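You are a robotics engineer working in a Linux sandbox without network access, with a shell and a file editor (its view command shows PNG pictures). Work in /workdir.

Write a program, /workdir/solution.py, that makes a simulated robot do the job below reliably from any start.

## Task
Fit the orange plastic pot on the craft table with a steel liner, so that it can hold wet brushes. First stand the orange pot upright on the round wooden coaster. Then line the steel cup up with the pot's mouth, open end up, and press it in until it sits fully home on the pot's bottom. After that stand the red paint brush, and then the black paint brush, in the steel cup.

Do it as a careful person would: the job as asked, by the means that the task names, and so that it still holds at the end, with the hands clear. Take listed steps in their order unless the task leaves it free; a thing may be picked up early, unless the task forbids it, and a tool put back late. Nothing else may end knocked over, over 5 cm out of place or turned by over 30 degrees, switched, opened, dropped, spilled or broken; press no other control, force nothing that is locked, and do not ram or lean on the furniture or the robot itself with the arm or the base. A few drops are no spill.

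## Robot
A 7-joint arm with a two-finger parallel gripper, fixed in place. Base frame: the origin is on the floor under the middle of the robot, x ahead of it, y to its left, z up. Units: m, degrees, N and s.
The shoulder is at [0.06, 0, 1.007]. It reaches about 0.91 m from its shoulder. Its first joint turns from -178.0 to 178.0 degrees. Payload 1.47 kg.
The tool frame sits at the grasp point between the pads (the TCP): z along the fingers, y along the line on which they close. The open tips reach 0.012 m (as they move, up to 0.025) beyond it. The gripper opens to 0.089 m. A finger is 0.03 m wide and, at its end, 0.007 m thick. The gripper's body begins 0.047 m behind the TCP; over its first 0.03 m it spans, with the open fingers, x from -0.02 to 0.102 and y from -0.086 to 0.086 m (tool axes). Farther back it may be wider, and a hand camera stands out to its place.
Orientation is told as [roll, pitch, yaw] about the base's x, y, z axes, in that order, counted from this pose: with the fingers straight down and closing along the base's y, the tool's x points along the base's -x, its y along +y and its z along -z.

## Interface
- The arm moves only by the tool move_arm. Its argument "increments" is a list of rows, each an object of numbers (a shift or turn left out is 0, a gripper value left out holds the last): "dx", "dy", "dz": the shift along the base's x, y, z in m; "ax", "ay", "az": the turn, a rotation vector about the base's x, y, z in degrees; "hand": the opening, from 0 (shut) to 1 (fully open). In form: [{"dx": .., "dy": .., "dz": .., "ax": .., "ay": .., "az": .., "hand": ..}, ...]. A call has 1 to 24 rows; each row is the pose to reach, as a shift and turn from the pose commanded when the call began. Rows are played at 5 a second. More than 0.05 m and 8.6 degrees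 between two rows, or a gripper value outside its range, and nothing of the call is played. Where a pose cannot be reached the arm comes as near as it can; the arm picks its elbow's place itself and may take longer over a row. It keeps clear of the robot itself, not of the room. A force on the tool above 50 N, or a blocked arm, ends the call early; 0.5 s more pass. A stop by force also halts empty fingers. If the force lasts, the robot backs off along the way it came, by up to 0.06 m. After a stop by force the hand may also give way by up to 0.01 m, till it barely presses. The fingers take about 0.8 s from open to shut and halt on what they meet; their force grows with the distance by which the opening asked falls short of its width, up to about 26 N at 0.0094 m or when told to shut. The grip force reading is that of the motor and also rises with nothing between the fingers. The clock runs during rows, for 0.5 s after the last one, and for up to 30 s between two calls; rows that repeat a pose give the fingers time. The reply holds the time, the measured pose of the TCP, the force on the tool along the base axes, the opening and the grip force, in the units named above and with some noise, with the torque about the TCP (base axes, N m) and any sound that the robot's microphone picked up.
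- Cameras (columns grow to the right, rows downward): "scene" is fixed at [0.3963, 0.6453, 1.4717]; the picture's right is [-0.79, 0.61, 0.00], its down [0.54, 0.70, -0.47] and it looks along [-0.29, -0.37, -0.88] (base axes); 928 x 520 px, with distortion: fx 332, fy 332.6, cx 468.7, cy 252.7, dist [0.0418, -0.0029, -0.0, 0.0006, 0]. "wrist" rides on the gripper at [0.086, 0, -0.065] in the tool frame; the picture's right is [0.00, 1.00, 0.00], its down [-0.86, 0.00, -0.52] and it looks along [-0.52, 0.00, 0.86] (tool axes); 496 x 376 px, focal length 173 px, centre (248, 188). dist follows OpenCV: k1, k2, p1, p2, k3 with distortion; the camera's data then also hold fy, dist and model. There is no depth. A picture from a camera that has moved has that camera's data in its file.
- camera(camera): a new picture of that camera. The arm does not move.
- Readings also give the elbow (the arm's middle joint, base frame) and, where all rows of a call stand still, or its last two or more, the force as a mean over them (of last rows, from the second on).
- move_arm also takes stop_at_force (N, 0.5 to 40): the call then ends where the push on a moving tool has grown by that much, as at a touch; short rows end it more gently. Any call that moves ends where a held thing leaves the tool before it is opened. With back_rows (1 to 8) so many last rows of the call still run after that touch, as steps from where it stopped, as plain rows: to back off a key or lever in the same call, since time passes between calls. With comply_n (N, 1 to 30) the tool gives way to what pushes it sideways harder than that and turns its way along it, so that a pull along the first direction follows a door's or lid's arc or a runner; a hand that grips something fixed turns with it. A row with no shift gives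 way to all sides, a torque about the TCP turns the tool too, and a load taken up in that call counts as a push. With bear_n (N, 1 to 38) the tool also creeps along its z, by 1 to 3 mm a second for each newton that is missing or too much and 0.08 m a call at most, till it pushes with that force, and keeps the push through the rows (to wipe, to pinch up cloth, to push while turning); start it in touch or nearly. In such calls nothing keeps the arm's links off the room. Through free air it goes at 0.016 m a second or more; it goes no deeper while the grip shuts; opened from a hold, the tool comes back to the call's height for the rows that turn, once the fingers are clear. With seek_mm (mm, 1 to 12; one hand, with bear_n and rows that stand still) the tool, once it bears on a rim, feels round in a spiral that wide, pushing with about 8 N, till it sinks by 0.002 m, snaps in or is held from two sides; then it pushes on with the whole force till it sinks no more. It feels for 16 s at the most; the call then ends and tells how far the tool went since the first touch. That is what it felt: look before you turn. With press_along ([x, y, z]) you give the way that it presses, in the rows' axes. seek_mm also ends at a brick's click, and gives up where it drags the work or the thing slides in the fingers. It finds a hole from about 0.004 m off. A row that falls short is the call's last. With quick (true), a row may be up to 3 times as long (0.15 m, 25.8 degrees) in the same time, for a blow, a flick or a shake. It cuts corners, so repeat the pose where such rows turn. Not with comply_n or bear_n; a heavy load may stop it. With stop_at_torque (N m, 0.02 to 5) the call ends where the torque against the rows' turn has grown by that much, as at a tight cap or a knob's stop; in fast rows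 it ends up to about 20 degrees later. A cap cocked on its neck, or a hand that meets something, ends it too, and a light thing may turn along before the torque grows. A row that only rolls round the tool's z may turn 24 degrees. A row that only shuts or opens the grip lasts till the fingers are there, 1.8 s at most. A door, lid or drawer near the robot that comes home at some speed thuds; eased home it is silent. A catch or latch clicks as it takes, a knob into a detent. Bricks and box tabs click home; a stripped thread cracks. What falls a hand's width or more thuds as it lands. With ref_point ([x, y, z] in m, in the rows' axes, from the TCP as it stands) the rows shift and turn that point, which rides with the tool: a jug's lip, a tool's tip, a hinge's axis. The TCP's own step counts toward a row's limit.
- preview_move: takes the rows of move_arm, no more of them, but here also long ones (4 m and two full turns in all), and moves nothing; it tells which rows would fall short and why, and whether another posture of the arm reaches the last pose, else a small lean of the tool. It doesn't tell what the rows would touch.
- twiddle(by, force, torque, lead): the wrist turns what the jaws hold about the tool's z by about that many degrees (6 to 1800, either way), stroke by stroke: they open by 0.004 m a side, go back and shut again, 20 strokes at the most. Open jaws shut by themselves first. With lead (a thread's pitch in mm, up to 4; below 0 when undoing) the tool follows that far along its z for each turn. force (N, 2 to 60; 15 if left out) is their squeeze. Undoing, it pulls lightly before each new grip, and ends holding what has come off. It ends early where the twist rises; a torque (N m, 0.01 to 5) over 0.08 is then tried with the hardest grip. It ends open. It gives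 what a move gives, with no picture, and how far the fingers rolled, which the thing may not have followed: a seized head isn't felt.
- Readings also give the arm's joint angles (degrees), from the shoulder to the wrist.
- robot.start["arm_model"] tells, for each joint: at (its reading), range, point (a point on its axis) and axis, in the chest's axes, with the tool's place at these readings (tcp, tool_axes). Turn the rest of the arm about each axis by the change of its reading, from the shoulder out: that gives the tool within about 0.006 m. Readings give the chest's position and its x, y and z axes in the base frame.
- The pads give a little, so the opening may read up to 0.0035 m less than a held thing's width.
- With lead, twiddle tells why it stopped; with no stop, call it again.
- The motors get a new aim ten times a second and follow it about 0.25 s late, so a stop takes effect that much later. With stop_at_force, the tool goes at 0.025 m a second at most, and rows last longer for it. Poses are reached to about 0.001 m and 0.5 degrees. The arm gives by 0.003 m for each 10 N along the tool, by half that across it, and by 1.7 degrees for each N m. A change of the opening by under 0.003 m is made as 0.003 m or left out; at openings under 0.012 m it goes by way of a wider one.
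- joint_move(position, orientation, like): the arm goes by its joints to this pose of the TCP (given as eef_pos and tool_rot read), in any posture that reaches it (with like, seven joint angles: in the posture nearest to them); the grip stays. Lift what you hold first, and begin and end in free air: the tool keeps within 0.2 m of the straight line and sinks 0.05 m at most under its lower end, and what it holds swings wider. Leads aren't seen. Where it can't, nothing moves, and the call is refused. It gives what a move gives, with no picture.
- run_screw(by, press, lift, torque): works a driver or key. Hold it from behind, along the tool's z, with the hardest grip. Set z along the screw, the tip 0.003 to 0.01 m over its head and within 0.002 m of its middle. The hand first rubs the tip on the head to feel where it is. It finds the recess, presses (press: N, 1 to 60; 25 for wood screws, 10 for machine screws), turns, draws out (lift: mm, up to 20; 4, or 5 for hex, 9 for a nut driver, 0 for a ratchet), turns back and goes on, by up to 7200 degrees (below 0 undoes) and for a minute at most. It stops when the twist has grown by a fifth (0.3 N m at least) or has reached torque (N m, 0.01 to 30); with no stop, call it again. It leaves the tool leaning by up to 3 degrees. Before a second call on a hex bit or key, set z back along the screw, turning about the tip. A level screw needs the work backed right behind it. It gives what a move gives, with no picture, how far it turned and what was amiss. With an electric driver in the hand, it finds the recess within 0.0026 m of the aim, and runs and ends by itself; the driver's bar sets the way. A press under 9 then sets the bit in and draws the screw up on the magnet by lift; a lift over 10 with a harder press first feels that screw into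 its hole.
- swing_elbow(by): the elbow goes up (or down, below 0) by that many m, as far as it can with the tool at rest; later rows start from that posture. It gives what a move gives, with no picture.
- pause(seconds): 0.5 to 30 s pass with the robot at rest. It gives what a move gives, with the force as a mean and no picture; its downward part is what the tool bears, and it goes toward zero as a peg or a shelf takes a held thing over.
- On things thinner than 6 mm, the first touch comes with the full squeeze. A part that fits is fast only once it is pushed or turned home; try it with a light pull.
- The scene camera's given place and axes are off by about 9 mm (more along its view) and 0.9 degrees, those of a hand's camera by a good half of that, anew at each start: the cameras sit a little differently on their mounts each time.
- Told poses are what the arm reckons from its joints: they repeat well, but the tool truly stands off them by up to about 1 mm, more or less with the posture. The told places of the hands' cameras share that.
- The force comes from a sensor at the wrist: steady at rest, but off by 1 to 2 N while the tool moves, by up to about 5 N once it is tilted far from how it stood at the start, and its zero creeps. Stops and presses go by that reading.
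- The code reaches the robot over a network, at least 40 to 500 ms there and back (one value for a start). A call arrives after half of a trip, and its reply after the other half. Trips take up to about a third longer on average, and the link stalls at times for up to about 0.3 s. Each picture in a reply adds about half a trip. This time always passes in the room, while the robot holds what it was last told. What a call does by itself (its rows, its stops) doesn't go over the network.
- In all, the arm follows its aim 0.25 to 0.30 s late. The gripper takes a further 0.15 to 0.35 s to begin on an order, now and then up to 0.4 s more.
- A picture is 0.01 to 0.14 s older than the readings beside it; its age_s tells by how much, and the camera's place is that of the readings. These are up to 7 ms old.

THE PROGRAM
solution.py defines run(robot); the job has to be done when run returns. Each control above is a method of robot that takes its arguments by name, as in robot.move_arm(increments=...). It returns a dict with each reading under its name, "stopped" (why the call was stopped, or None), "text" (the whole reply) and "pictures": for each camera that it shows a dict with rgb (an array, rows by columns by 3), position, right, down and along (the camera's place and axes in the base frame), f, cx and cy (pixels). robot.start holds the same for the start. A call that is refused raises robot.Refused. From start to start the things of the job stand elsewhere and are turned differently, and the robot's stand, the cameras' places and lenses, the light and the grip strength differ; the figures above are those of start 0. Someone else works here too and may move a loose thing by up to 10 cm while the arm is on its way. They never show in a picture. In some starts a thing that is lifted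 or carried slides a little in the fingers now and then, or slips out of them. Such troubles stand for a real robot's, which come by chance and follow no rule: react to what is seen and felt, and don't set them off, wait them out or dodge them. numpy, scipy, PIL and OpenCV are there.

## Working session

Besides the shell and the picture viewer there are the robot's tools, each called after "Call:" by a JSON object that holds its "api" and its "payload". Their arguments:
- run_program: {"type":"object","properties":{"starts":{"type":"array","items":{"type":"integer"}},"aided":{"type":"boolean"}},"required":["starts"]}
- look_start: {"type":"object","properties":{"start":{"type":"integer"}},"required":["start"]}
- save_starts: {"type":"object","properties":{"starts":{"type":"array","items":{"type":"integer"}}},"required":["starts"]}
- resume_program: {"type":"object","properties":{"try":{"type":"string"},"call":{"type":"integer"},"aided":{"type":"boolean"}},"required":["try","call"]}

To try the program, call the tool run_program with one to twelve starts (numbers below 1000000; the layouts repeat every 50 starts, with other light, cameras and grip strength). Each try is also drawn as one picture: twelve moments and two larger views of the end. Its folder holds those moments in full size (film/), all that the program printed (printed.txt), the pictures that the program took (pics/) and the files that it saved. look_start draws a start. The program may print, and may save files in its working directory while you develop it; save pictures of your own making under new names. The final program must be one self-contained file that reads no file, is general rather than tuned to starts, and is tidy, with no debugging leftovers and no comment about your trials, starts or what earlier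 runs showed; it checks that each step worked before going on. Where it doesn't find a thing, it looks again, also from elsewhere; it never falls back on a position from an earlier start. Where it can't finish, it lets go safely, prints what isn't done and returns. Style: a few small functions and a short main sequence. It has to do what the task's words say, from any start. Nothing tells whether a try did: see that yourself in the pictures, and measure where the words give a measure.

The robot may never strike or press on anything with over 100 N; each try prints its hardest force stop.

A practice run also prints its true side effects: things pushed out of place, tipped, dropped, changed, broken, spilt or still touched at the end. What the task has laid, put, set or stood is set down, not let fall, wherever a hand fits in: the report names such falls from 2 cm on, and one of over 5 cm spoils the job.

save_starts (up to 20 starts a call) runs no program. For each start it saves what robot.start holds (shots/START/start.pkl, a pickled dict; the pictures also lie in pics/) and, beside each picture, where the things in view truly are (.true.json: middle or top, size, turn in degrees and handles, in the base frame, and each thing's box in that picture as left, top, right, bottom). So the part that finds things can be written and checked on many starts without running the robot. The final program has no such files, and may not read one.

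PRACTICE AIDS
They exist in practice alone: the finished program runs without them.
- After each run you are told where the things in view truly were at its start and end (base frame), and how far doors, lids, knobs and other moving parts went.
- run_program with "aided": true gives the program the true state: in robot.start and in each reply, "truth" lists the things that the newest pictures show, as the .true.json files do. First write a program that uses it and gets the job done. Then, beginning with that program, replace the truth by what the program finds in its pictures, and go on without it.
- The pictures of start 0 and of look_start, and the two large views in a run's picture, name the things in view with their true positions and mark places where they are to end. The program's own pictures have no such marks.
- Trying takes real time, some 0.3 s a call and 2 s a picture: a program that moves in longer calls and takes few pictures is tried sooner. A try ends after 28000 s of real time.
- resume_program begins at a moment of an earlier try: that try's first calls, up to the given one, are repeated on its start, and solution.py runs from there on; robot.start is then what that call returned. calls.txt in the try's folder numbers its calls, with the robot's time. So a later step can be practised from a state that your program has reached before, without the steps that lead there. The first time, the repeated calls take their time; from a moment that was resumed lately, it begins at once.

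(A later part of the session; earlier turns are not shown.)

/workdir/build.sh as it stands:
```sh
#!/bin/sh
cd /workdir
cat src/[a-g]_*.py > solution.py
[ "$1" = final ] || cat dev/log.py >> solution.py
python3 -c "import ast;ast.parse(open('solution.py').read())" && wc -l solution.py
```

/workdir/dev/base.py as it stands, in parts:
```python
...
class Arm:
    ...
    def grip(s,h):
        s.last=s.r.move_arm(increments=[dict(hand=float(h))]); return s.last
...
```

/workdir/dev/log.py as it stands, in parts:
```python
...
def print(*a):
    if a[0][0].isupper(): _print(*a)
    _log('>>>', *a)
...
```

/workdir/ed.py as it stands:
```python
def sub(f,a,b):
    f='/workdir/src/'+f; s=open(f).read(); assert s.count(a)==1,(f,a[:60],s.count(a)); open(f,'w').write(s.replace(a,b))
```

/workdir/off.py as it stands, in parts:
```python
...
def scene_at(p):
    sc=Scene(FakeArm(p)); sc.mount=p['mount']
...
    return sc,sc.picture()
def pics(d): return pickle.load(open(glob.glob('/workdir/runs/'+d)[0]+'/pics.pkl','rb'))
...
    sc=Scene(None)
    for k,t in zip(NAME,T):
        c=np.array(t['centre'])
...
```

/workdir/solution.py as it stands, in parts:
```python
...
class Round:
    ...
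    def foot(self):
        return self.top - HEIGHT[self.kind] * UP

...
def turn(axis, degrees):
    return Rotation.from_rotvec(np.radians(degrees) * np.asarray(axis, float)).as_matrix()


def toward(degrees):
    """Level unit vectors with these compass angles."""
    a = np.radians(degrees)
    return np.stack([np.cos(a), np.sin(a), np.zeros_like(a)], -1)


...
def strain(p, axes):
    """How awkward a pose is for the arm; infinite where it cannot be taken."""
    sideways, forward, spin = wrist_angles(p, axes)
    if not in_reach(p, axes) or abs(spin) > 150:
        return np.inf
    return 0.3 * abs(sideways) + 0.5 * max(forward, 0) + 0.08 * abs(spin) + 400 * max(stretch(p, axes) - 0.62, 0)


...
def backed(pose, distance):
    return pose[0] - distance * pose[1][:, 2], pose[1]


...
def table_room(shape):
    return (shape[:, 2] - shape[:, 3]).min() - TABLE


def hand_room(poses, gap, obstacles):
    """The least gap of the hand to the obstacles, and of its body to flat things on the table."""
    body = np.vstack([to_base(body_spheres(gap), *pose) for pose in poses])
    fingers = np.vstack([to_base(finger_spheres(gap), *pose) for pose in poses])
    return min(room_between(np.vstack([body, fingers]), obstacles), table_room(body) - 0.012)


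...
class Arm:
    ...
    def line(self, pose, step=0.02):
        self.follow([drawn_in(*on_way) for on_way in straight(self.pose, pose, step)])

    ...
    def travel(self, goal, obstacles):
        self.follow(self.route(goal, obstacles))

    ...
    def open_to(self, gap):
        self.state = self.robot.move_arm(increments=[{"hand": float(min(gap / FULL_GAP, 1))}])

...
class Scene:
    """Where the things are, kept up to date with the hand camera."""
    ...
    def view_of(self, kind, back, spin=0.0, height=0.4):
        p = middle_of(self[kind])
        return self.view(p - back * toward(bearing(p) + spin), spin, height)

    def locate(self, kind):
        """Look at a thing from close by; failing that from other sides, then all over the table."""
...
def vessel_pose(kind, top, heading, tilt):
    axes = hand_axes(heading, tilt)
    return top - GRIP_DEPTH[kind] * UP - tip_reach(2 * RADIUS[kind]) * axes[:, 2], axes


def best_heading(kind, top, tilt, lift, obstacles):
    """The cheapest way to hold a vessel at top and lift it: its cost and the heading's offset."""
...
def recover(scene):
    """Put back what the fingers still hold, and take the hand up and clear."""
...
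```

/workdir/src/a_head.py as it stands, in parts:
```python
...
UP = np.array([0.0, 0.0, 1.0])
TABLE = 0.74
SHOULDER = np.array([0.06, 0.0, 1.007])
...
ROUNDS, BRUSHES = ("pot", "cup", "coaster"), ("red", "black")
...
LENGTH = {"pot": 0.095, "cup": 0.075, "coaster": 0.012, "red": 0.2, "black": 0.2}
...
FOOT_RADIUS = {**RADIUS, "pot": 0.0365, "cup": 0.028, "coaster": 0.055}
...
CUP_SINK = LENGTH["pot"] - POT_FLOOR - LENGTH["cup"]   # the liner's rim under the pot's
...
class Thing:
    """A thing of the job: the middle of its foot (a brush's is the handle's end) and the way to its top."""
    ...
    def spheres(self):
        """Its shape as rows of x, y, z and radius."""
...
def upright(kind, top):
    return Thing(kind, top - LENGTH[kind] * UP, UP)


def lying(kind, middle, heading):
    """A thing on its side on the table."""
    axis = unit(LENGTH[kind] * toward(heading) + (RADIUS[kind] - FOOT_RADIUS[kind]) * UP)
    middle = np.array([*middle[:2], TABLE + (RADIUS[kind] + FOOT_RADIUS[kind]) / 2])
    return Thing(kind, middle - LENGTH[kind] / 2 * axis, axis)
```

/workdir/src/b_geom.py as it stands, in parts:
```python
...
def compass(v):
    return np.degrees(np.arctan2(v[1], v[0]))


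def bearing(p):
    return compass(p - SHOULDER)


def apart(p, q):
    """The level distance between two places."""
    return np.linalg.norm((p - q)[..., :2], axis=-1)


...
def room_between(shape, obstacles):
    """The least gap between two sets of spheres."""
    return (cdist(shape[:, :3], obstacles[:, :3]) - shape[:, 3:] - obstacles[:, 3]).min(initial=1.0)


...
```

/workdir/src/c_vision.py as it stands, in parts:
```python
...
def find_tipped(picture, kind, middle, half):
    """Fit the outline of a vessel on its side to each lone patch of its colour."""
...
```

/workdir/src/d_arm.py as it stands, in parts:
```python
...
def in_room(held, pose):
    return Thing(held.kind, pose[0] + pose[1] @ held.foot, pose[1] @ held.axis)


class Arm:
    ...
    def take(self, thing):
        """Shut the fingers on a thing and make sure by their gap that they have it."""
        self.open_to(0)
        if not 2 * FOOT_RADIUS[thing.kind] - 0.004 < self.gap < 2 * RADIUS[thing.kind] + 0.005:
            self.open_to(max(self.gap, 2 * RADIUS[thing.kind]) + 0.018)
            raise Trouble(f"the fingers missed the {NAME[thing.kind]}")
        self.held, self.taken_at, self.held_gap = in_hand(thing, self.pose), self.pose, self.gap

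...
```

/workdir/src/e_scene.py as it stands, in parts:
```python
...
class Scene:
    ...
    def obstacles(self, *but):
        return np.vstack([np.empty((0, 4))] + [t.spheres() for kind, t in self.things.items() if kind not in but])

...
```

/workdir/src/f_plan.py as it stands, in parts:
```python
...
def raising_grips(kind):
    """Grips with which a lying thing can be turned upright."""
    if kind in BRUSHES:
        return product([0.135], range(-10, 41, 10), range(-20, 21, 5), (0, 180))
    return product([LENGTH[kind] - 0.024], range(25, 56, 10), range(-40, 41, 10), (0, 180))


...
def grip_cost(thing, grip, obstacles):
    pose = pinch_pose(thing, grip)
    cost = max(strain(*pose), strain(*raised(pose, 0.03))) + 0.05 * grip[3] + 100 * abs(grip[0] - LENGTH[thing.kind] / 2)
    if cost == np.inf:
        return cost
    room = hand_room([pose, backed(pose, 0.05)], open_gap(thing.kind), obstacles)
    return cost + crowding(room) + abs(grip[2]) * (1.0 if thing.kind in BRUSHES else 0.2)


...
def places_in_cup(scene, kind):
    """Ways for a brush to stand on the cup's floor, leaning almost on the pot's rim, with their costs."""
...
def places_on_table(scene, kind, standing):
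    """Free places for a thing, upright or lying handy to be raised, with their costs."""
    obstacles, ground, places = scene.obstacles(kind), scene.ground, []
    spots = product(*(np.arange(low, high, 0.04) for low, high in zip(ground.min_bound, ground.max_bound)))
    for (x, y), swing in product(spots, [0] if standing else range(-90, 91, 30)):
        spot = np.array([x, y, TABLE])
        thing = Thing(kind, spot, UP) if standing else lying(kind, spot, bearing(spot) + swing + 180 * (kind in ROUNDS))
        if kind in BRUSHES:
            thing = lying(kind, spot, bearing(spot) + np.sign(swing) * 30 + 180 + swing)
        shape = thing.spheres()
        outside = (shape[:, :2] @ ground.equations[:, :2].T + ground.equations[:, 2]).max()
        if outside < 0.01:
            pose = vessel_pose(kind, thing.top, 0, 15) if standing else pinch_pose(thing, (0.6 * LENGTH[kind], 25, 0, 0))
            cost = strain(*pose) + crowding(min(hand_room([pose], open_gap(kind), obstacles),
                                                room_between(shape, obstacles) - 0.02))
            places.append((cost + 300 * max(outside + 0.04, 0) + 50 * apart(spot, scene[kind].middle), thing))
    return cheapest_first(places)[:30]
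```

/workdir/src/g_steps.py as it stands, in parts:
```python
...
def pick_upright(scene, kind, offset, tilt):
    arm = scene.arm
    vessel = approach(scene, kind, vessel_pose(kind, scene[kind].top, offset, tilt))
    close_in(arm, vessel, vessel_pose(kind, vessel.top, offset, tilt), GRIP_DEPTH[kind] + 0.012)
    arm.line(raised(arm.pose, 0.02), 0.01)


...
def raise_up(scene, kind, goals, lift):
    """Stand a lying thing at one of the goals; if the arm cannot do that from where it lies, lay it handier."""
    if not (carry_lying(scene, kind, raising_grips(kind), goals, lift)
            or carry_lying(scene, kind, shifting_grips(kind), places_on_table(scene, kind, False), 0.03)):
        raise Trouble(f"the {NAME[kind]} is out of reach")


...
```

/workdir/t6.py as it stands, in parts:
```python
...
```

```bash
    """Put back what the fingers still hold, note where a thing that slipped should be, and take the hand clear."""
    arm = scene.arm
    try:
        if arm.held and not arm.slipped:
            arm.line(raised(arm.pose, 0.1))
            arm.travel(raised(arm.taken_at, 0.04), scene.obstacles(arm.held.kind))
    except Trouble as trouble:
        print(f"Putting it back: {trouble}.")
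    if arm.held:
        thing, slipped = scene[arm.held.kind], arm.slipped
        thing.foot = thing.foot + (in_room(arm.held, arm.pose).middle - thing.middle) * [1, 1, 0]
        arm.held = None
        if not slipped:
            arm.feel(raised(arm.pose, TABLE - arm.pose[0][2]), 2.5)
            arm.open_to(arm.gap + 0.02)
    arm.play([backed(arm.pose, 0.03), drawn_in(*raised(backed(arm.pose, 0.05), 0.05))])


STEPS = (("stand the pot on the coaster", lambda scene: scene.at_pot("coaster", 0.012), stand_pot),
         ("press the cup into the pot", lambda scene: scene.pressed, line_pot),
         ("stand the red brush in the cup", lambda scene: scene.at_pot("red"), lambda scene: stand_brush(scene, "red")),
         ("stand the black brush in the cup", lambda scene: scene.at_pot("black"), lambda scene: stand_brush(scene, "black")))


def run(robot):
    scene, left, troubles = Scene(Arm(robot)), STEPS, Counter()
    for _ in range(40):
        try:
            if scene.ground:
                scene.inspect()
            else:
                scene.calibrate()
            left = [step for step in STEPS if not step[1](scene)]
            if not left:
                print("Done.")
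                return
            left[0][2](scene)
        except (Trouble, robot.Refused) as trouble:
            print(f"Trying to {left[0][0]}: {trouble}.")
            recover(scene)
            troubles[str(trouble)] += 1
            if troubles[str(trouble)] == 8:
                break
    print("Not done: " + "; ".join(step[0] for step in left) + ".")
E
sed -i 's/self.arm.load is not None/self.arm.held/; s/load=self.arm.load/held=self.arm.held and vars(self.arm.held)/; s/middle_of(s.thing)/s.thing.middle/g; s/dict((k, vars(t))/dict((k, dict(vars(t)))/' dev/log.py
python3 - <<'E'
s=open('/workdir/dev/log.py').read()
s=s.replace("s and kind in BRUSHES and np.round(s.thing.axis, 2) or '' if False else ''","(np.round(s.thing.axis, 2) if s and s.thing.axis[2] < 1 else '')")
s=s.replace("np.round((c - p0) @ R, 4), 'tilt', t.get('tilt'))","np.round((c - p0) @ R, 4), 'off', np.round(1e3 * ((c - p0) @ R - self.arm.held.middle), 1), 'tilt', t.get('tilt'), 'want', round(np.degrees(np.arccos(min(1, in_room(self.arm.held, self.arm.pose).axis[2])))))")
open('/workdir/dev/log.py','w').write(s)
E
cat > off.py <<'E'
import glob,pickle,json,sys,time
exec(''.join(open(f).read() for f in sorted(glob.glob('/workdir/src/[a-g]_*.py'))))
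def conv(v): return upright(v['kind'],v['top']) if 'top' in v else Thing(v['kind'],v.get('end',v.get('foot')),v['axis'])
class FakeArm:
    def __init__(s,p): s.pose,s.gap,s.held,s.robot,s.p=p['pose'],p['gap'],p.get('held') and conv(p['held']),s,p
    def camera(s,camera): return {'pictures':{'wrist':s.p['shot']}}
def scene_at(p):
    sc=Scene(FakeArm(p)); sc.mount=p['mount']
    for k,v in p['things'].items(): sc.things[k]=conv(v)
    return sc,sc.picture()
def pics(d): return pickle.load(open(glob.glob('/workdir/runs/'+d)[0]+'/pics.pkl','rb'))
def layout(st):
    T=json.load(open(f'/workdir/shots/{st}/pics/000_scene.true.json'))['things']
    sc=Scene(None)
    for k,t in zip(NAME,T):
        c=np.array(t['centre'])
        sc.things[k]=Thing(k,np.array([*c[:2],TABLE]),UP) if k in ROUNDS else lying(k,c,t['yaw'])
    sc.ground=ConvexHull(sc.obstacles()[:,:2]); return sc
E
cat > t6.py <<'E'
from off import *
from multiprocessing import Pool
def W(p): return np.round(wrist_angles(*p)).astype(int)
def up(sc,k,goals,lift):
    o=''
    for _ in range(3):
        P=plan_lying(sc[k],raising_grips(k),goals(),lift,sc.obstacles(k)); relay=not P
        if relay: P=plan_lying(sc[k],shifting_grips(k),places_on_table(sc,k,False),.03,sc.obstacles(k))
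        if not P: return o+' FAIL'
        g,pose=P[0]; tk=pinch_pose(sc[k],g); b=in_room(in_hand(sc[k],tk),pose)
        o+=' %s %s %s %s'%('RELAY' if relay else '|',g,W(tk),W(pose))
        sc.things[k]=b
        if relay: o+=' r%.2f h%.0f'%(apart(b.middle,SHOULDER),(compass(b.axis)-bearing(b.middle)+180)%360-180)
        else: return o+' room %.0f'%(1e3*hand_room([pose],.03,sc.obstacles(k)))
    return o+' LOOP'
def one(st):
    sc=layout(st); t0=time.time()
    o='%2d pot %s'%(st,plan_vessel(sc['pot'],sc['coaster'].top+.095*UP,.025,sc.obstacles('pot','cup')))
    sc.things['pot']=upright('pot',sc['coaster'].top+.095*UP)
    o+=' cup %s'%(plan_vessel(sc['cup'],sc['pot'].top+.012*UP,.083,sc.obstacles('pot','cup')),)
    sc.things['cup']=upright('cup',sc['pot'].top-CUP_SINK*UP)
    for k in BRUSHES: o+=up(sc,k,lambda:places_in_cup(sc,k),.11)
    return o+' %.1fs'%(time.time()-t0)
if __name__=='__main__':
    for o in Pool(8).map(one,range(30)): print(o)
E
nproc; OMP_NUM_THREADS=1 python3 t6.py
```

```text
2
 0 pot (35, 0, 0) cup (5, 0, 0) | (0.135, 10, 0, 180) [-9  3 71] [ -2 -69  -7] room 28 | (0.135, 30, 0, 0) [ 21 -21  45] [  30  -51 -135] room 34 5.9s
 1 pot (10, 0, 0) cup (10, 0, 0) | (0.135, 10, 0, 180) [  8   7 -49] [ -1 -69  -6] room 28 | (0.135, 20, 0, 180) [ 20   3 -81] [  6 -74  16] room 31 6.0s
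 2 pot (20, 0, 0) cup (0, 0, 0) | (0.135, 10, 0, 180) [-9  5 60] [ -1 -69  -6] room 28 | (0.135, 30, 0, 0) [ 17 -25  35] [  17  -59 -150] room 34 6.2s
 3 pot (25, 0, 0) cup (20, 0, 0) | (0.135, 10, 0, 180) [  4   9 -26] [ -5 -69  -9] room 28 RELAY (0.03, 0, 0, 180) [0 0 3] [   0    0 -125] r0.65 h-120 | (0.135, 20, 0, 180) [  18   -9 -117] [  2 -75  13] room 31 7.4s
 4 pot (15, 0, 0) cup (0, 0, 0) | (0.135, 20, 0, 180) [-20  -4 100] [ -3 -58  -2] room 33 | (0.135, 20, 5, 180) [ 19  -8 -99] [ -3 -82  -3] room 30 5.9s
 5 pot (5, 0, 0) cup (0, 0, 0) | (0.135, 20, 0, 180) [-20   2  86] [ -1 -58  -1] room 33 | (0.135, 10, 5, 180) [  9   7 -26] [  6 -80  -8] room 29 4.0s
 6 pot (0, 0, 0) cup (0, 0, 0) | (0.135, 10, 0, 180) [  8   6 -53] [  1 -69   6] room 28 | (0.135, 30, 0, 0) [ 26 -14  61] [-18 -59 149] room 34 6.3s
 7 pot (20, 0, 0) cup (0, 0, 0) | (0.135, 30, 0, 0) [ -3 -30  -5] [  25  -42 -143] room 34 | (0.135, 10, -10, 180) [-13   5  23] [ -6 -78 -17] room 29 2.6s
 8 pot (20, 0, 0) cup (20, 0, 0) | (0.135, 30, 0, 0) [-13 -27 -25] [  25  -42 -142] room 34 | (0.135, -10, 10, 180) [  1 -14 -40] [ -9 -81 -14] room 11 2.2s
 9 pot (15, 0, 0) cup (25, 0, 0) | (0.135, -10, 0, 180) [ 5 -9 31] [  2 -80   1] room 23 | (0.135, 30, 0, 0) [-11 -28 -22] [-17 -52 149] room 33 2.7s
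10 pot (5, 0, 0) cup (10, 0, 0) | (0.135, 20, 0, 180) [-20   3  82] [  0 -59   6] room 31 | (0.135, 10, 0, 180) [-1 10  7] [ -9 -77 -19] room 29 3.8s
11 pot (20, 0, 0) cup (15, 0, 0) | (0.135, 20, 0, 180) [-18  -9 118] [  1 -58   1] room 33 | (0.135, 30, 0, 0) [ -6 -29 -11] [ 54  -6 -83] room 33 5.0s
12 pot (40, 0, 0) cup (0, 0, 0) | (0.135, 20, 0, 180) [-20   1  86] [ -1 -59   5] room 31 | (0.135, 20, 0, 180) [-20   4  80] [  9 -80   1] room 30 6.5s
13 pot (0, 0, 0) cup (5, 0, 0) | (0.135, 20, 0, 180) [ 20   2 -83] [  3 -58   2] room 32 | (0.135, 20, 0, 180) [ 20  -2 -97] [  3 -82   3] room 30 6.5s
14 pot (5, 0, 0) cup (5, 0, 0) | (0.135, 10, 0, 180) [-2 10 12] [  2 -69   7] room 28 | (0.135, -10, 5, 180) [  3 -11 -12] [-10 -81 -14] room 5 1.4s
15 pot (15, 0, 0) cup (15, 0, 0) | (0.135, 20, 0, 180) [ 19   6 -71] [  1 -59   7] room 31 | (0.135, 0, 10, 180) [  8  -6 -36] [-31 -74 -30] room 18 4.0s
16 pot (5, 0, 0) cup (0, 0, 0) | (0.135, 10, 10, 180) [10  9 -3] [  1 -69   6] room 29 | (0.135, 20, 0, 180) [-16  11  55] [ -4 -74 -15] room 31 4.9s
17 pot (0, 0, 0) cup (0, 0, 0) | (0.135, 20, 0, 180) [ 20   2 -84] [  2 -59   8] room 31 | (0.135, 10, 0, 180) [-4  9 23] [ -6 -78 -16] room 29 4.4s
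18 pot (10, 0, 0) cup (10, 0, 0) | (0.135, 20, -5, 180) [-17 -12 112] [ -4 -58  -3] room 33 | (0.135, 10, -5, 180) [-11   2  56] [  3 -80 -10] room 29 5.8s
19 pot (5, 0, 0) cup (0, 0, 0) | (0.135, 10, 0, 180) [ 1 10 -6] [  0 -69   6] room 28 | (0.135, 0, 0, 180) [ 0  0 -4] [-52 -63 -48] room 25 1.8s
20 pot (5, 0, 0) cup (15, 0, 0) | (0.135, 30, 0, 0) [ 11 -28  22] [-19 -46 149] room 34 | (0.135, -10, 10, 180) [  2 -14 -38] [-23 -77 -11] room 4 2.5s
21 pot (40, 0, 0) cup (15, 0, 0) | (0.135, 30, 0, 0) [ 11 -28  22] [  26  -42 -142] room 34 | (0.135, 10, 0, 180) [-9  4 64] [ -6 -78 -16] room 28 5.2s
22 pot (15, 0, 0) cup (0, 0, 0) | (0.135, 30, 0, 0) [ 17 -25  34] [-22 -44 146] room 34 | (0.135, 30, 0, 0) [-14 -27 -27] [  16  -53 -150] room 34 5.2s
23 pot (20, 0, 0) cup (20, 0, 0) | (0.135, 0, 0, 180) [  0   0 -11] [ -4 -79  -8] room 27 | (0.135, 20, 0, 180) [-17  10  58] [  5 -74  15] room 31 3.9s
24 pot (0, 0, 0) cup (0, 0, 0) | (0.135, 0, 0, 180) [  0   0 -30] [ -2 -79  -7] room 27 RELAY (0.03, 0, -24, 0) [  -9  -22 -112] [0 0 0] r0.63 h-180 | (0.135, 30, 0, 0) [  0 -30   0] [  18  -59 -149] room 34 5.8s
25 pot (0, 0, 0) cup (0, 0, 0) | (0.135, 20, 0, 180) [-20  -1  92] [  1 -58   1] room 32 | (0.135, 20, 0, 180) [-17  11  57] [  1 -82   1] room 30 5.3s
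26 pot (20, 0, 0) cup (25, 0, 0) | (0.135, 30, 0, 0) [  2 -30   5] [-23 -44 145] room 34 | (0.135, 10, 20, 0) [ 15 -17 106] [  27  -70 -148] room 29 2.9s
27 pot (5, 0, 0) cup (10, 0, 0) | (0.135, 0, 0, 180) [ 0  0 34] [ -3 -78  -2] room 28 RELAY (0.03, 0, 24, 0) [  6 -23 105] [0 0 0] r0.62 h180 | (0.135, 40, 0, 0) [  0 -40   0] [-44  -6  83] room 34 5.1s
28 pot (5, 0, 0) cup (0, 0, 0) | (0.135, 10, 0, 180) [  9   4 -68] [ -3 -69  -8] room 28 | (0.135, 0, 10, 180) [  8  -6 -38] [ 29 -75  28] room 18 3.7s
29 pot (25, 0, 0) cup (0, 0, 0) | (0.135, 10, 0, 180) [  4   9 -22] [ -5 -69  -9] room 28 | (0.135, 20, 0, 180) [-15  14  46] [  1 -75  12] room 31 2.5s
```

```bash
cd /workdir; python3 - <<'E'
from ed import sub
sub('f_plan.py','''    for (x, y), swing in product(spots, [0] if standing else range(-90, 91, 30)):
        spot = np.array([x, y, TABLE])
        thing = Thing(kind, spot, UP) if standing else lying(kind, spot, bearing(spot) + swing + 180 * (kind in ROUNDS))
        if kind in BRUSHES:
            thing = lying(kind, spot, bearing(spot) + np.sign(swing) * 30 + 180 + swing)
''','''    for (x, y), swing in product(spots, [0] if standing else (-120, -90, -60, 60, 90, 120)):
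        spot = np.array([x, y, TABLE])
        thing = Thing(kind, spot, UP) if standing else lying(kind, spot, bearing(spot) + swing)
''')
sub('f_plan.py','(0.6 * LENGTH[kind], 25, 0, 0)','(0.7 * LENGTH[kind], 25, 0, 180)')
sub('f_plan.py','100 * abs(grip[0]','300 * abs(grip[0]')
sub('f_plan.py','range(25, 56, 10), range(-40, 41, 10)','(25, 30, 50, 55, 60), range(-40, 41, 10)')
sub('d_arm.py','2 * FOOT_RADIUS[thing.kind] - 0.004 <','2 * FOOT_RADIUS[thing.kind] - 0.006 <')
E
cat > t9.py <<'E'
from t6 import *
def two(a):
    st,k=a; rng=np.random.default_rng(st); sc=layout(st); t0=time.time()
    if k!='pot': sc.things['pot']=upright('pot',sc['coaster'].top+.095*UP)
    if k in BRUSHES: sc.things['cup']=upright('cup',sc['pot'].top-CUP_SINK*UP)
    while 1:
        u=rng.random(); m=sc[k].middle*u+(1-u)*sc['coaster'].middle+rng.normal(0,.03,3); t=lying(k,m,rng.random()*360)
        if room_between(t.spheres(),sc.obstacles(k))>0.003: break
    sc.things[k]=t
    o='%2d %s r%.2f h%4.0f room %.0f'%(st,k,apart(t.middle,SHOULDER),(compass(t.axis)-bearing(t.middle)+180)%360-180,1e3*room_between(t.spheres(),sc.obstacles(k)))
    o+=up(sc,k,(lambda:places_in_cup(sc,k)) if k in BRUSHES else (lambda:places_on_table(sc,k,True)),.11 if k in BRUSHES else .03)
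    return o+' %.1fs'%(time.time()-t0)
if __name__=='__main__':
    for o in Pool(2).map(two,[(s,k) for k in sys.argv[1:] for s in range(30)]): print(o)
E
OMP_NUM_THREADS=1 python3 t9.py cup pot red
```

```text
 0 cup r0.69 h-110 room 17 RELAY (0.0375, 0, 0, 0) [ 0  0 70] [  0   0 -60] r0.65 h120 | (0.051, 50, 0, 0) [-44 -24 -61] [-20 -29 146] room 25 1.3s
 1 cup r0.70 h  72 room 51 RELAY (0.0375, 0, 0, 0) [   0    0 -108] [ 0  0 90] r0.62 h-90 | (0.051, 25, 0, 180) [ 25   1 -89] [ -8 -59  -8] room 30 1.4s
 2 cup r0.64 h-165 room 11 | (0.051, 60, -10, 0) [ 21 -57   9] [ 25  -3 -96] room 45 0.4s
 3 cup r0.71 h  -5 room 10 RELAY (0.0375, -15, 16, 180) [ 15 -16  -5] [-15   0 -90] r0.66 h-90 | (0.051, 25, 0, 180) [ 25   1 -89] [  3 -60   3] room 30 1.4s
 4 cup r0.59 h 170 room 78 | (0.051, 50, 0, 0) [ -9 -49 -10] [-21 -28 143] room 25 0.4s
 5 cup r0.57 h -18 room 111 | (0.051, 25, 0, 180) [  7  24 -17] [ -7 -59  -7] room 30 0.3s
 6 cup r0.61 h-157 room 82 | (0.051, 50, 0, 0) [ 20 -46  24] [  21  -28 -144] room 25 0.9s
 7 cup r0.60 h  63 room 20 RELAY (0.0375, 0, 0, 0) [   0    0 -117] [ 0  0 90] r0.55 h-90 | (0.051, 25, 0, 180) [ 25   1 -88] [  0 -60   0] room 30 1.4s
 8 cup r0.63 h -97 room 53 | (0.051, 25, 0, 180) [ 25  -2 -96] [ -4 -60  -3] room 30 0.9s
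 9 cup r0.76 h-127 room 123 | (0.051, 50, 0, 0) [ 41 -29  55] [  18  -30 -149] room 25 0.8s
10 cup r0.55 h 141 room 28 | (0.051, 50, 0, 0) [-32 -38 -40] [-20 -29 146] room 25 0.7s
11 cup r0.76 h-166 room 94 | (0.051, 50, 0, 0) [ 13 -48  15] [-18 -30 149] room 25 0.5s
12 cup r0.57 h  -7 room 19 | (0.051, 25, 10, 180) [12 24 -3] [  3 -60   3] room 30 0.1s
13 cup r0.65 h -26 room 77 RELAY (0.0375, 0, 0, 180) [  0   0 -26] [  0   0 -90] r0.61 h-90 | (0.051, 25, 0, 180) [ 25   1 -89] [  3 -60   3] room 30 1.0s
14 cup r0.66 h  88 room 19 | (0.051, 30, 0, 180) [-30   2  86] [  1 -55   1] room 40 0.6s
15 cup r0.72 h 172 room 97 | (0.051, 50, 0, 0) [ -7 -49  -8] [-19 -29 147] room 25 0.6s
16 cup r0.54 h -17 room 29 | (0.051, 25, 0, 180) [  7  24 -16] [ -5 -59  -5] room 30 0.2s
17 cup r0.63 h  45 room 96 | (0.051, 25, -10, 180) [-24  12  41] [ -2 -60  -2] room 30 0.6s
18 cup r0.62 h -56 room 7 FAIL 0.2s
19 cup r0.64 h -74 room 51 | (0.051, 25, 10, 180) [ 27  -1 -70] [  1 -60   1] room 30 0.8s
20 cup r0.74 h  95 room 15 RELAY (0.0375, -15, -16, 0) [ 16 -14 -84] [ 15   0 -90] r0.56 h90 | (0.051, 25, 0, 180) [-25   1  88] [ -4 -60  -4] room 30 1.2s
21 cup r0.60 h-160 room 148 | (0.051, 50, 0, 0) [ 18 -47  21] [-20 -28 145] room 25 0.4s
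22 cup r0.58 h 110 room 17 | (0.051, 25, -30, 180) [-17 -34  99] [  0 -60   0] room 30 0.5s
23 cup r0.62 h-171 room 65 | (0.051, 50, 0, 0) [  8 -49   9] [  18  -30 -150] room 25 0.6s
24 cup r0.61 h 150 room 29 | (0.051, 30, -30, 180) [  6 -40 139] [ -5 -54  -5] room 40 0.5s
25 cup r0.59 h  31 room 5 RELAY (0.0375, -15, 16, 180) [21 -4 31] [-15   0 -90] r0.54 h-90 | (0.051, 25, 0, 180) [ 25   1 -88] [  2 -60   2] room 30 0.9s
26 cup r0.70 h  11 room 62 RELAY (0.0375, 0, 0, 180) [ 0  0 11] [  0   0 -90] r0.68 h-90 | (0.051, 25, 0, 180) [ 25   1 -89] [  8 -59   7] room 30 1.3s
27 cup r0.59 h -31 room 30 RELAY (0.0375, 0, 0, 0) [  0   0 149] [ 0  0 90] r0.55 h-90 | (0.051, 25, 0, 180) [ 25   1 -88] [ -6 -59  -6] room 30 1.4s
28 cup r0.56 h -21 room 38 | (0.051, 25, 0, 180) [  9  23 -21] [  1 -60   1] room 30 0.3s
29 cup r0.54 h-171 room 61 | (0.051, 50, 0, 0) [  8 -49   9] [-20 -28 145] room 25 0.6s
 0 pot r0.72 h-135 room 118 | (0.07100000000000001, 55, 0, 0) [ 40 -38  46] [  20  -26 -143] room 46 0.8s
 1 pot r0.72 h -48 room 12 RELAY (0.0475, 0, 16, 0) [ 11 -12 132] [ 0  0 60] r0.68 h-120 | (0.07100000000000001, 55, 0, 0) [ 49 -26  62] [-19 -27 145] room 46 1.2s
 2 pot r0.64 h 159 room 4 | (0.07100000000000001, 55, 10, 0) [-26 -49 -16] [-17 -28 148] room 46 0.3s
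 3 pot r0.72 h -28 room 36 RELAY (0.0475, 0, 16, 180) [ 14  -7 -28] [ 0  0 60] r0.61 h60 | (0.07100000000000001, 25, -10, 180) [-26   6  55] [ -3 -63  -3] room 42 1.3s
 4 pot r0.79 h 133 room 131 | (0.07100000000000001, 55, 0, 0) [-41 -37 -48] [-20 -26 142] room 46 0.3s
 5 pot r0.67 h -69 room 12 | (0.07100000000000001, 25, 10, 180) [ 27   2 -64] [  1 -63   1] room 42 0.5s
 6 pot r0.52 h-170 room 57 | (0.07100000000000001, 55, 0, 0) [ 10 -54  10] [-19 -27 145] room 46 0.5s
 7 pot r0.72 h  42 room 50 RELAY (0.0475, 0, -16, 0) [ -12  -11 -139] [ 0  0 60] r0.68 h-120 | (0.07100000000000001, 25, 0, 180) [  22  -12 -118] [ -8 -62  -7] room 42 1.3s
 8 pot r0.69 h-106 room 14 | (0.07100000000000001, 25, 20, 180) [ 20 -24 -99] [  1 -63   1] room 42 0.8s
 9 pot r0.70 h-168 room 45 | (0.07100000000000001, 55, 0, 0) [ 12 -54  12] [  20  -26 -144] room 46 0.6s
10 pot r0.54 h 123 room 33 | (0.07100000000000001, 55, 0, 0) [-47 -28 -60] [-18 -27 146] room 46 0.3s
11 pot r0.78 h 161 room 23 | (0.07100000000000001, 55, 0, 0) [-19 -52 -20] [  18  -27 -146] room 46 0.3s
12 pot r0.71 h  75 room 20 | (0.07100000000000001, 25, -20, 180) [-30 -10  68] [  1 -63   1] room 42 0.3s
13 pot r0.57 h -69 room 20 | (0.07100000000000001, 25, 10, 180) [ 27   2 -64] [ -3 -63  -3] room 42 0.3s
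14 pot r0.63 h 164 room 44 | (0.07100000000000001, 55, 0, 0) [-16 -53 -17] [  19  -27 -144] room 46 0.6s
15 pot r0.78 h -57 room 52 RELAY (0.0475, -15, 16, 0) [ -4 -21 122] [-15   0  90] r0.69 h-90 | (0.07100000000000001, 25, 10, 180) [ 25  -8 -85] [  4 -63   4] room 42 1.4s
16 pot r0.67 h 157 room 62 | (0.07100000000000001, 55, 0, 0) [-22 -50 -24] [  19  -27 -144] room 46 0.3s
17 pot r0.66 h  14 room 17 RELAY (0.0475, 0, -16, 180) [-16  -4  13] [ 0  0 90] r0.60 h90 | (0.07100000000000001, 25, 0, 180) [-25   1  88] [  8 -62   7] room 42 1.4s
18 pot r0.71 h -68 room 13 | (0.07100000000000001, 25, 20, 180) [ 31  -7 -61] [ -1 -63  -1] room 42 0.3s
19 pot r0.71 h-169 room 23 | (0.07100000000000001, 55, 0, 0) [ 10 -54  11] [  18  -27 -147] room 46 0.7s
20 pot r0.69 h -48 room 13 RELAY (0.0475, 0, 0, 0) [  0   0 132] [ 0  0 90] r0.56 h-90 | (0.07100000000000001, 25, 0, 180) [ 25   1 -87] [ -4 -63  -4] room 42 1.4s
21 pot r0.80 h 167 room 28 | (0.07100000000000001, 55, 10, 0) [-19 -52  -8] [-19 -27 145] room 46 0.2s
22 pot r0.79 h 107 room 230 | (0.07100000000000001, 25, -20, 180) [-20 -25 100] [  5 -63   4] room 42 0.5s
23 pot r0.76 h 175 room 52 | (0.07100000000000001, 55, 0, 0) [ -5 -55  -6] [-17 -28 149] room 46 0.6s
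24 pot r0.62 h-177 room 23 | (0.07100000000000001, 55, 10, 0) [ -4 -55   8] [-18 -28 147] room 46 0.5s
25 pot r0.62 h -19 room 54 RELAY (0.0475, 0, 0, 180) [  0   0 -19] [ 0  0 90] r0.54 h90 | (0.07100000000000001, 25, 0, 180) [-25   1  87] [  2 -63   2] room 42 0.5s
26 pot r0.67 h-139 room 51 | (0.07100000000000001, 55, 0, 0) [ 37 -41  42] [  18  -28 -147] room 46 0.8s
27 pot r0.64 h -45 room 101 | (0.07100000000000001, 25, 20, 180) [ 31   6 -38] [ -2 -63  -2] room 31 0.5s
28 pot r0.68 h -35 room 101 RELAY (0.0475, 0, 0, 0) [  0   0 145] [  0   0 -60] r0.66 h120 | (0.07100000000000001, 55, 0, 0) [-49 -26 -62] [  19  -27 -144] room 46 1.2s
29 pot r0.68 h 155 room 45 | (0.07100000000000001, 55, 0, 0) [-24 -49 -26] [  17  -28 -148] room 46 0.5s
 0 red r0.53 h-110 room 47 | (0.135, 40, 0, 0) [ 39 -10  76] [-18 -35 144] room 39 0.7s
 1 red r0.63 h -32 room 53 | (0.135, 10, 5, 180) [  9   6 -30] [ -1 -69  -6] room 29 0.4s
 2 red r0.58 h 178 room 47 | (0.135, 30, 0, 0) [ -1 -30  -3] [-24 -43 145] room 34 0.4s
 3 red r0.61 h  -3 room 59 | (0.135, 10, 0, 180) [ 1 10 -3] [ -5 -69  -9] room 28 0.1s
 4 red r0.50 h 180 room 197 | (0.135, 30, 0, 0) [  0 -30   0] [  19  -46 -150] room 34 0.4s
 5 red r0.41 h -33 room 127 | (0.135, 10, 0, 180) [  5   9 -30] [ -1 -68  -1] room 29 0.7s
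 6 red r0.52 h-160 room 83 | (0.135, 30, 0, 0) [ 11 -28  22] [  23  -44 -145] room 34 0.4s
 7 red r0.60 h  71 room 39 | (0.135, -10, 0, 180) [ 9 -4 68] [  6 -80   3] room 23 0.5s
 8 red r0.69 h -94 room 7 | (0.135, 20, 0, 180) [ 20   0 -91] [  2 -59   8] room 31 0.7s
 9 red r0.69 h-139 room 146 | (0.135, 20, 0, 180) [  14  -14 -136] [  3 -58   2] room 32 0.7s
10 red r0.45 h 139 room 183 | (0.135, 20, 0, 180) [-14 -14 135] [  0 -59   6] room 31 0.7s
11 red r0.63 h-164 room 126 | (0.135, 30, 0, 0) [  9 -29  18] [-20 -46 149] room 34 0.4s
12 red r0.59 h -92 room 8 | (0.135, 40, 5, 0) [40 -2 95] [  17  -36 -146] room 40 0.7s
13 red r0.50 h -22 room 90 | (0.135, 10, 0, 180) [  3   9 -20] [  3 -68   2] room 29 0.3s
14 red r0.54 h-159 room 178 | (0.135, 30, 0, 0) [ 12 -28  23] [  24  -43 -144] room 34 0.4s
15 red r0.59 h 172 room 198 | (0.135, 30, 0, 0) [ -4 -30  -8] [  25  -43 -144] room 34 0.4s
16 red r0.51 h -26 room 30 | (0.135, 20, 0, 180) [  8  18 -24] [  0 -59   6] room 31 0.3s
17 red r0.50 h  49 room 146 | (0.135, 10, 0, 180) [-7  7 46] [  4 -69   8] room 28 0.7s
18 red r0.73 h   6 room 63 | (0.135, -10, -5, 180) [ -4 -10   6] [ -6 -80  -3] room 23 0.0s
19 red r0.59 h  72 room 37 | (0.135, -10, 0, 180) [ 9 -3 70] [  2 -80   1] room 23 0.5s
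20 red r0.58 h -25 room 127 | (0.135, 10, 0, 180) [  4   9 -24] [  0 -68   0] room 30 0.2s
21 red r0.70 h 176 room 27 | (0.135, 30, 0, 0) [ -2 -30  -4] [  26  -42 -142] room 34 0.4s
22 red r0.53 h 107 room 75 | (0.135, 20, 0, 180) [-20  -4 103] [ -4 -58  -3] room 33 0.7s
23 red r0.67 h-160 room 107 | (0.135, 30, 0, 0) [ 11 -28  22] [-25 -43 143] room 35 0.4s
24 red r0.58 h 155 room 103 | (0.135, 30, 0, 0) [-14 -27 -28] [-23 -44 145] room 34 0.6s
25 red r0.50 h   6 room 57 | (0.135, 10, 0, 180) [-1 10  6] [  1 -68   1] room 30 0.3s
26 red r0.69 h-119 room 22 | (0.135, 20, 0, 180) [  18   -9 -116] [  1 -59  -5] room 30 0.7s
27 red r0.68 h -17 room 64 | (0.135, -10, 0, 180) [ -3 -10 -16] [ -3 -80  -2] room 23 0.1s
28 red r0.46 h -26 room 130 | (0.135, 10, 0, 180) [  4   9 -24] [ -3 -69  -8] room 28 0.5s
29 red r0.54 h-157 room 204 | (0.135, 30, 0, 0) [ 13 -27  25] [-26 -41 142] room 35 0.4s
```

```bash
cd /workdir; cat > dev/tip.py <<'E'

_cal = Scene.calibrate
def _calibrate(self):
    _cal(self); arm = self.arm
    rng = np.random.default_rng(int(abs(self['pot'].foot[0]) * 1e5))
    kind = 'pot' if rng.random() < 0.3 else 'cup'
    for _ in range(4):
        try:
            self.locate(kind)
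            off = best_heading(kind, self[kind].top, 30, .05, self.obstacles(kind))[1]
            pick_upright(self, kind, off, 30)
            places = places_on_table(self, kind, True)
            for _ in range(500):
                pl = places[rng.integers(len(places))][1]; h = rng.random() * 360
                R = turn(toward(h + 90), 55) @ vessel_pose(kind, pl.top, 0, 30)[1]
                t = in_room(arm.held, (pl.top, R)); p = pl.top + pl.foot - t.foot
                p[2] += 0.006 - table_room(in_room(arm.held, (p, R)).spheres())
                ly = lying(kind, pl.foot + .04 * toward(h), h)
                if strain(p, R) < 60 and hand_room([(p, R)], .089, self.obstacles(kind)) > .01 and room_between(ly.spheres(), self.obstacles(kind)) > .03: break
            arm.travel((p, R), self.obstacles(kind))
            arm.held = None; arm.open_to(.089); arm.line(backed(arm.pose, .06))
            self.things[kind] = upright(kind, pl.top); print('Tipped', kind, round(h))
            break
        except Trouble as e:
            print('Prelude', e); recover(self)
    for b, s, hh in ((.1, 40, .4), (-.05, -40, .3)): self.view_of(kind, b, s, hh)
    global STEPS
    STEPS = (('raise', lambda sc: sc.locate(kind).stands, lambda sc: raise_up(sc, kind, places_on_table(sc, kind, True), .03)),)
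Scene.calibrate = _calibrate
E
./build.sh; cat dev/tip.py >> solution.py; cat > t10.py <<'E'
from off import *
for d,ix in (('014_start3',range(12,20)),('015_start6',range(13,20))):
    P=pics(d)
    for i in ix:
        sc,pic=scene_at(P[i]); t=[t for t in P[i]['truth'] if t['name']=='steel cup']
        if not t: continue
        c=np.array(t[0]['centre']); t0=time.time()
        F=find_tipped(pic,'cup',pic.place,.3)
        print(d,i,'d%.2f'%apart(c,pic.place),['%.2f err %.1f h%.0f'%(s.score,1e3*apart(s.thing.middle,c),compass(s.thing.axis)) for s in F],'%.1fs'%(time.time()-t0))
E
python3 t10.py
```

```text
1213 solution.py
014_start3 12 d0.20 ['0.50 err 319.4 h-171', '0.61 err 317.0 h41', '0.51 err 242.2 h-49', '0.21 err 243.0 h-99'] 0.4s
014_start3 13 d0.07 ['0.60 err 2.7 h94', '0.62 err 243.3 h-40', '0.44 err 246.3 h50', '0.20 err 166.3 h11'] 0.4s
014_start3 14 d0.13 ['0.43 err 221.4 h-47', '0.53 err 4.5 h-76', '0.21 err 291.0 h-35', '0.23 err 359.3 h136'] 0.4s
014_start3 15 d0.03 ['0.41 err 224.7 h137', '0.61 err 237.4 h133', '0.46 err 247.9 h51', '0.22 err 129.2 h165'] 0.4s
014_start3 16 d0.14 ['0.57 err 239.1 h51', '0.51 err 312.0 h-175', '0.71 err 236.0 h-42', '0.45 err 6.9 h99'] 0.4s
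014_start3 17 d0.40 ['0.56 err 324.8 h-129', '0.48 err 493.5 h39', '0.43 err 498.4 h-61', '0.54 err 485.1 h126'] 0.5s
014_start3 18 d0.40 ['0.44 err 414.4 h-49', '0.23 err 481.2 h-73', '0.33 err 603.7 h-70', '0.29 err 417.5 h131'] 0.4s
014_start3 19 d0.74 ['0.69 err 755.3 h-53', '0.32 err 426.8 h131', '0.41 err 739.3 h82', '0.23 err 594.5 h105'] 0.4s
015_start6 13 d0.23 ['0.38 err 347.6 h-83', '0.52 err 253.6 h-129', '0.44 err 343.6 h130', '0.47 err 377.3 h-56'] 0.4s
015_start6 14 d0.21 ['0.56 err 206.7 h-45', '0.59 err 309.9 h-41', '0.40 err 14.2 h95', '0.35 err 363.9 h136'] 0.4s
015_start6 15 d0.30 ['0.40 err 272.5 h-49', '0.34 err 472.8 h-50', '0.19 err 321.6 h53', '0.23 err 107.5 h-114'] 0.4s
015_start6 16 d0.11 ['0.45 err 229.4 h52', '0.72 err 4.7 h174', '0.53 err 304.4 h-41', '0.57 err 227.5 h52'] 0.4s
015_start6 17 d0.14 ['0.43 err 235.1 h-128', '0.52 err 6.3 h-0', '0.61 err 305.3 h-42', '0.57 err 223.3 h51'] 0.3s
015_start6 18 d0.22 ['0.37 err 337.2 h-82', '0.53 err 252.5 h-129', '0.43 err 6.0 h167', '0.21 err 195.5 h136'] 0.4s
015_start6 19 d0.18 ['0.67 err 4.3 h174', '0.36 err 260.5 h24', '0.40 err 434.3 h-4', '0.18 err 388.8 h-15'] 0.4s
```

```bash
cd /workdir; sed -e "s/for b, s, hh in ((.1, 40, .4), (-.05, -40, .3))/for b, s, hh in ((.05,0,.4),(.12, 50, .4),(.12,-50,.4),(0,0,.28),(.08,60,.25), (-.05, -40, .3))/" -e "s/^    STEPS = .*/    STEPS = ()/" dev/tip.py > dev/tip0.py; ./build.sh; cat dev/tip0.py >> solution.py
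```

```text
1213 solution.py
```

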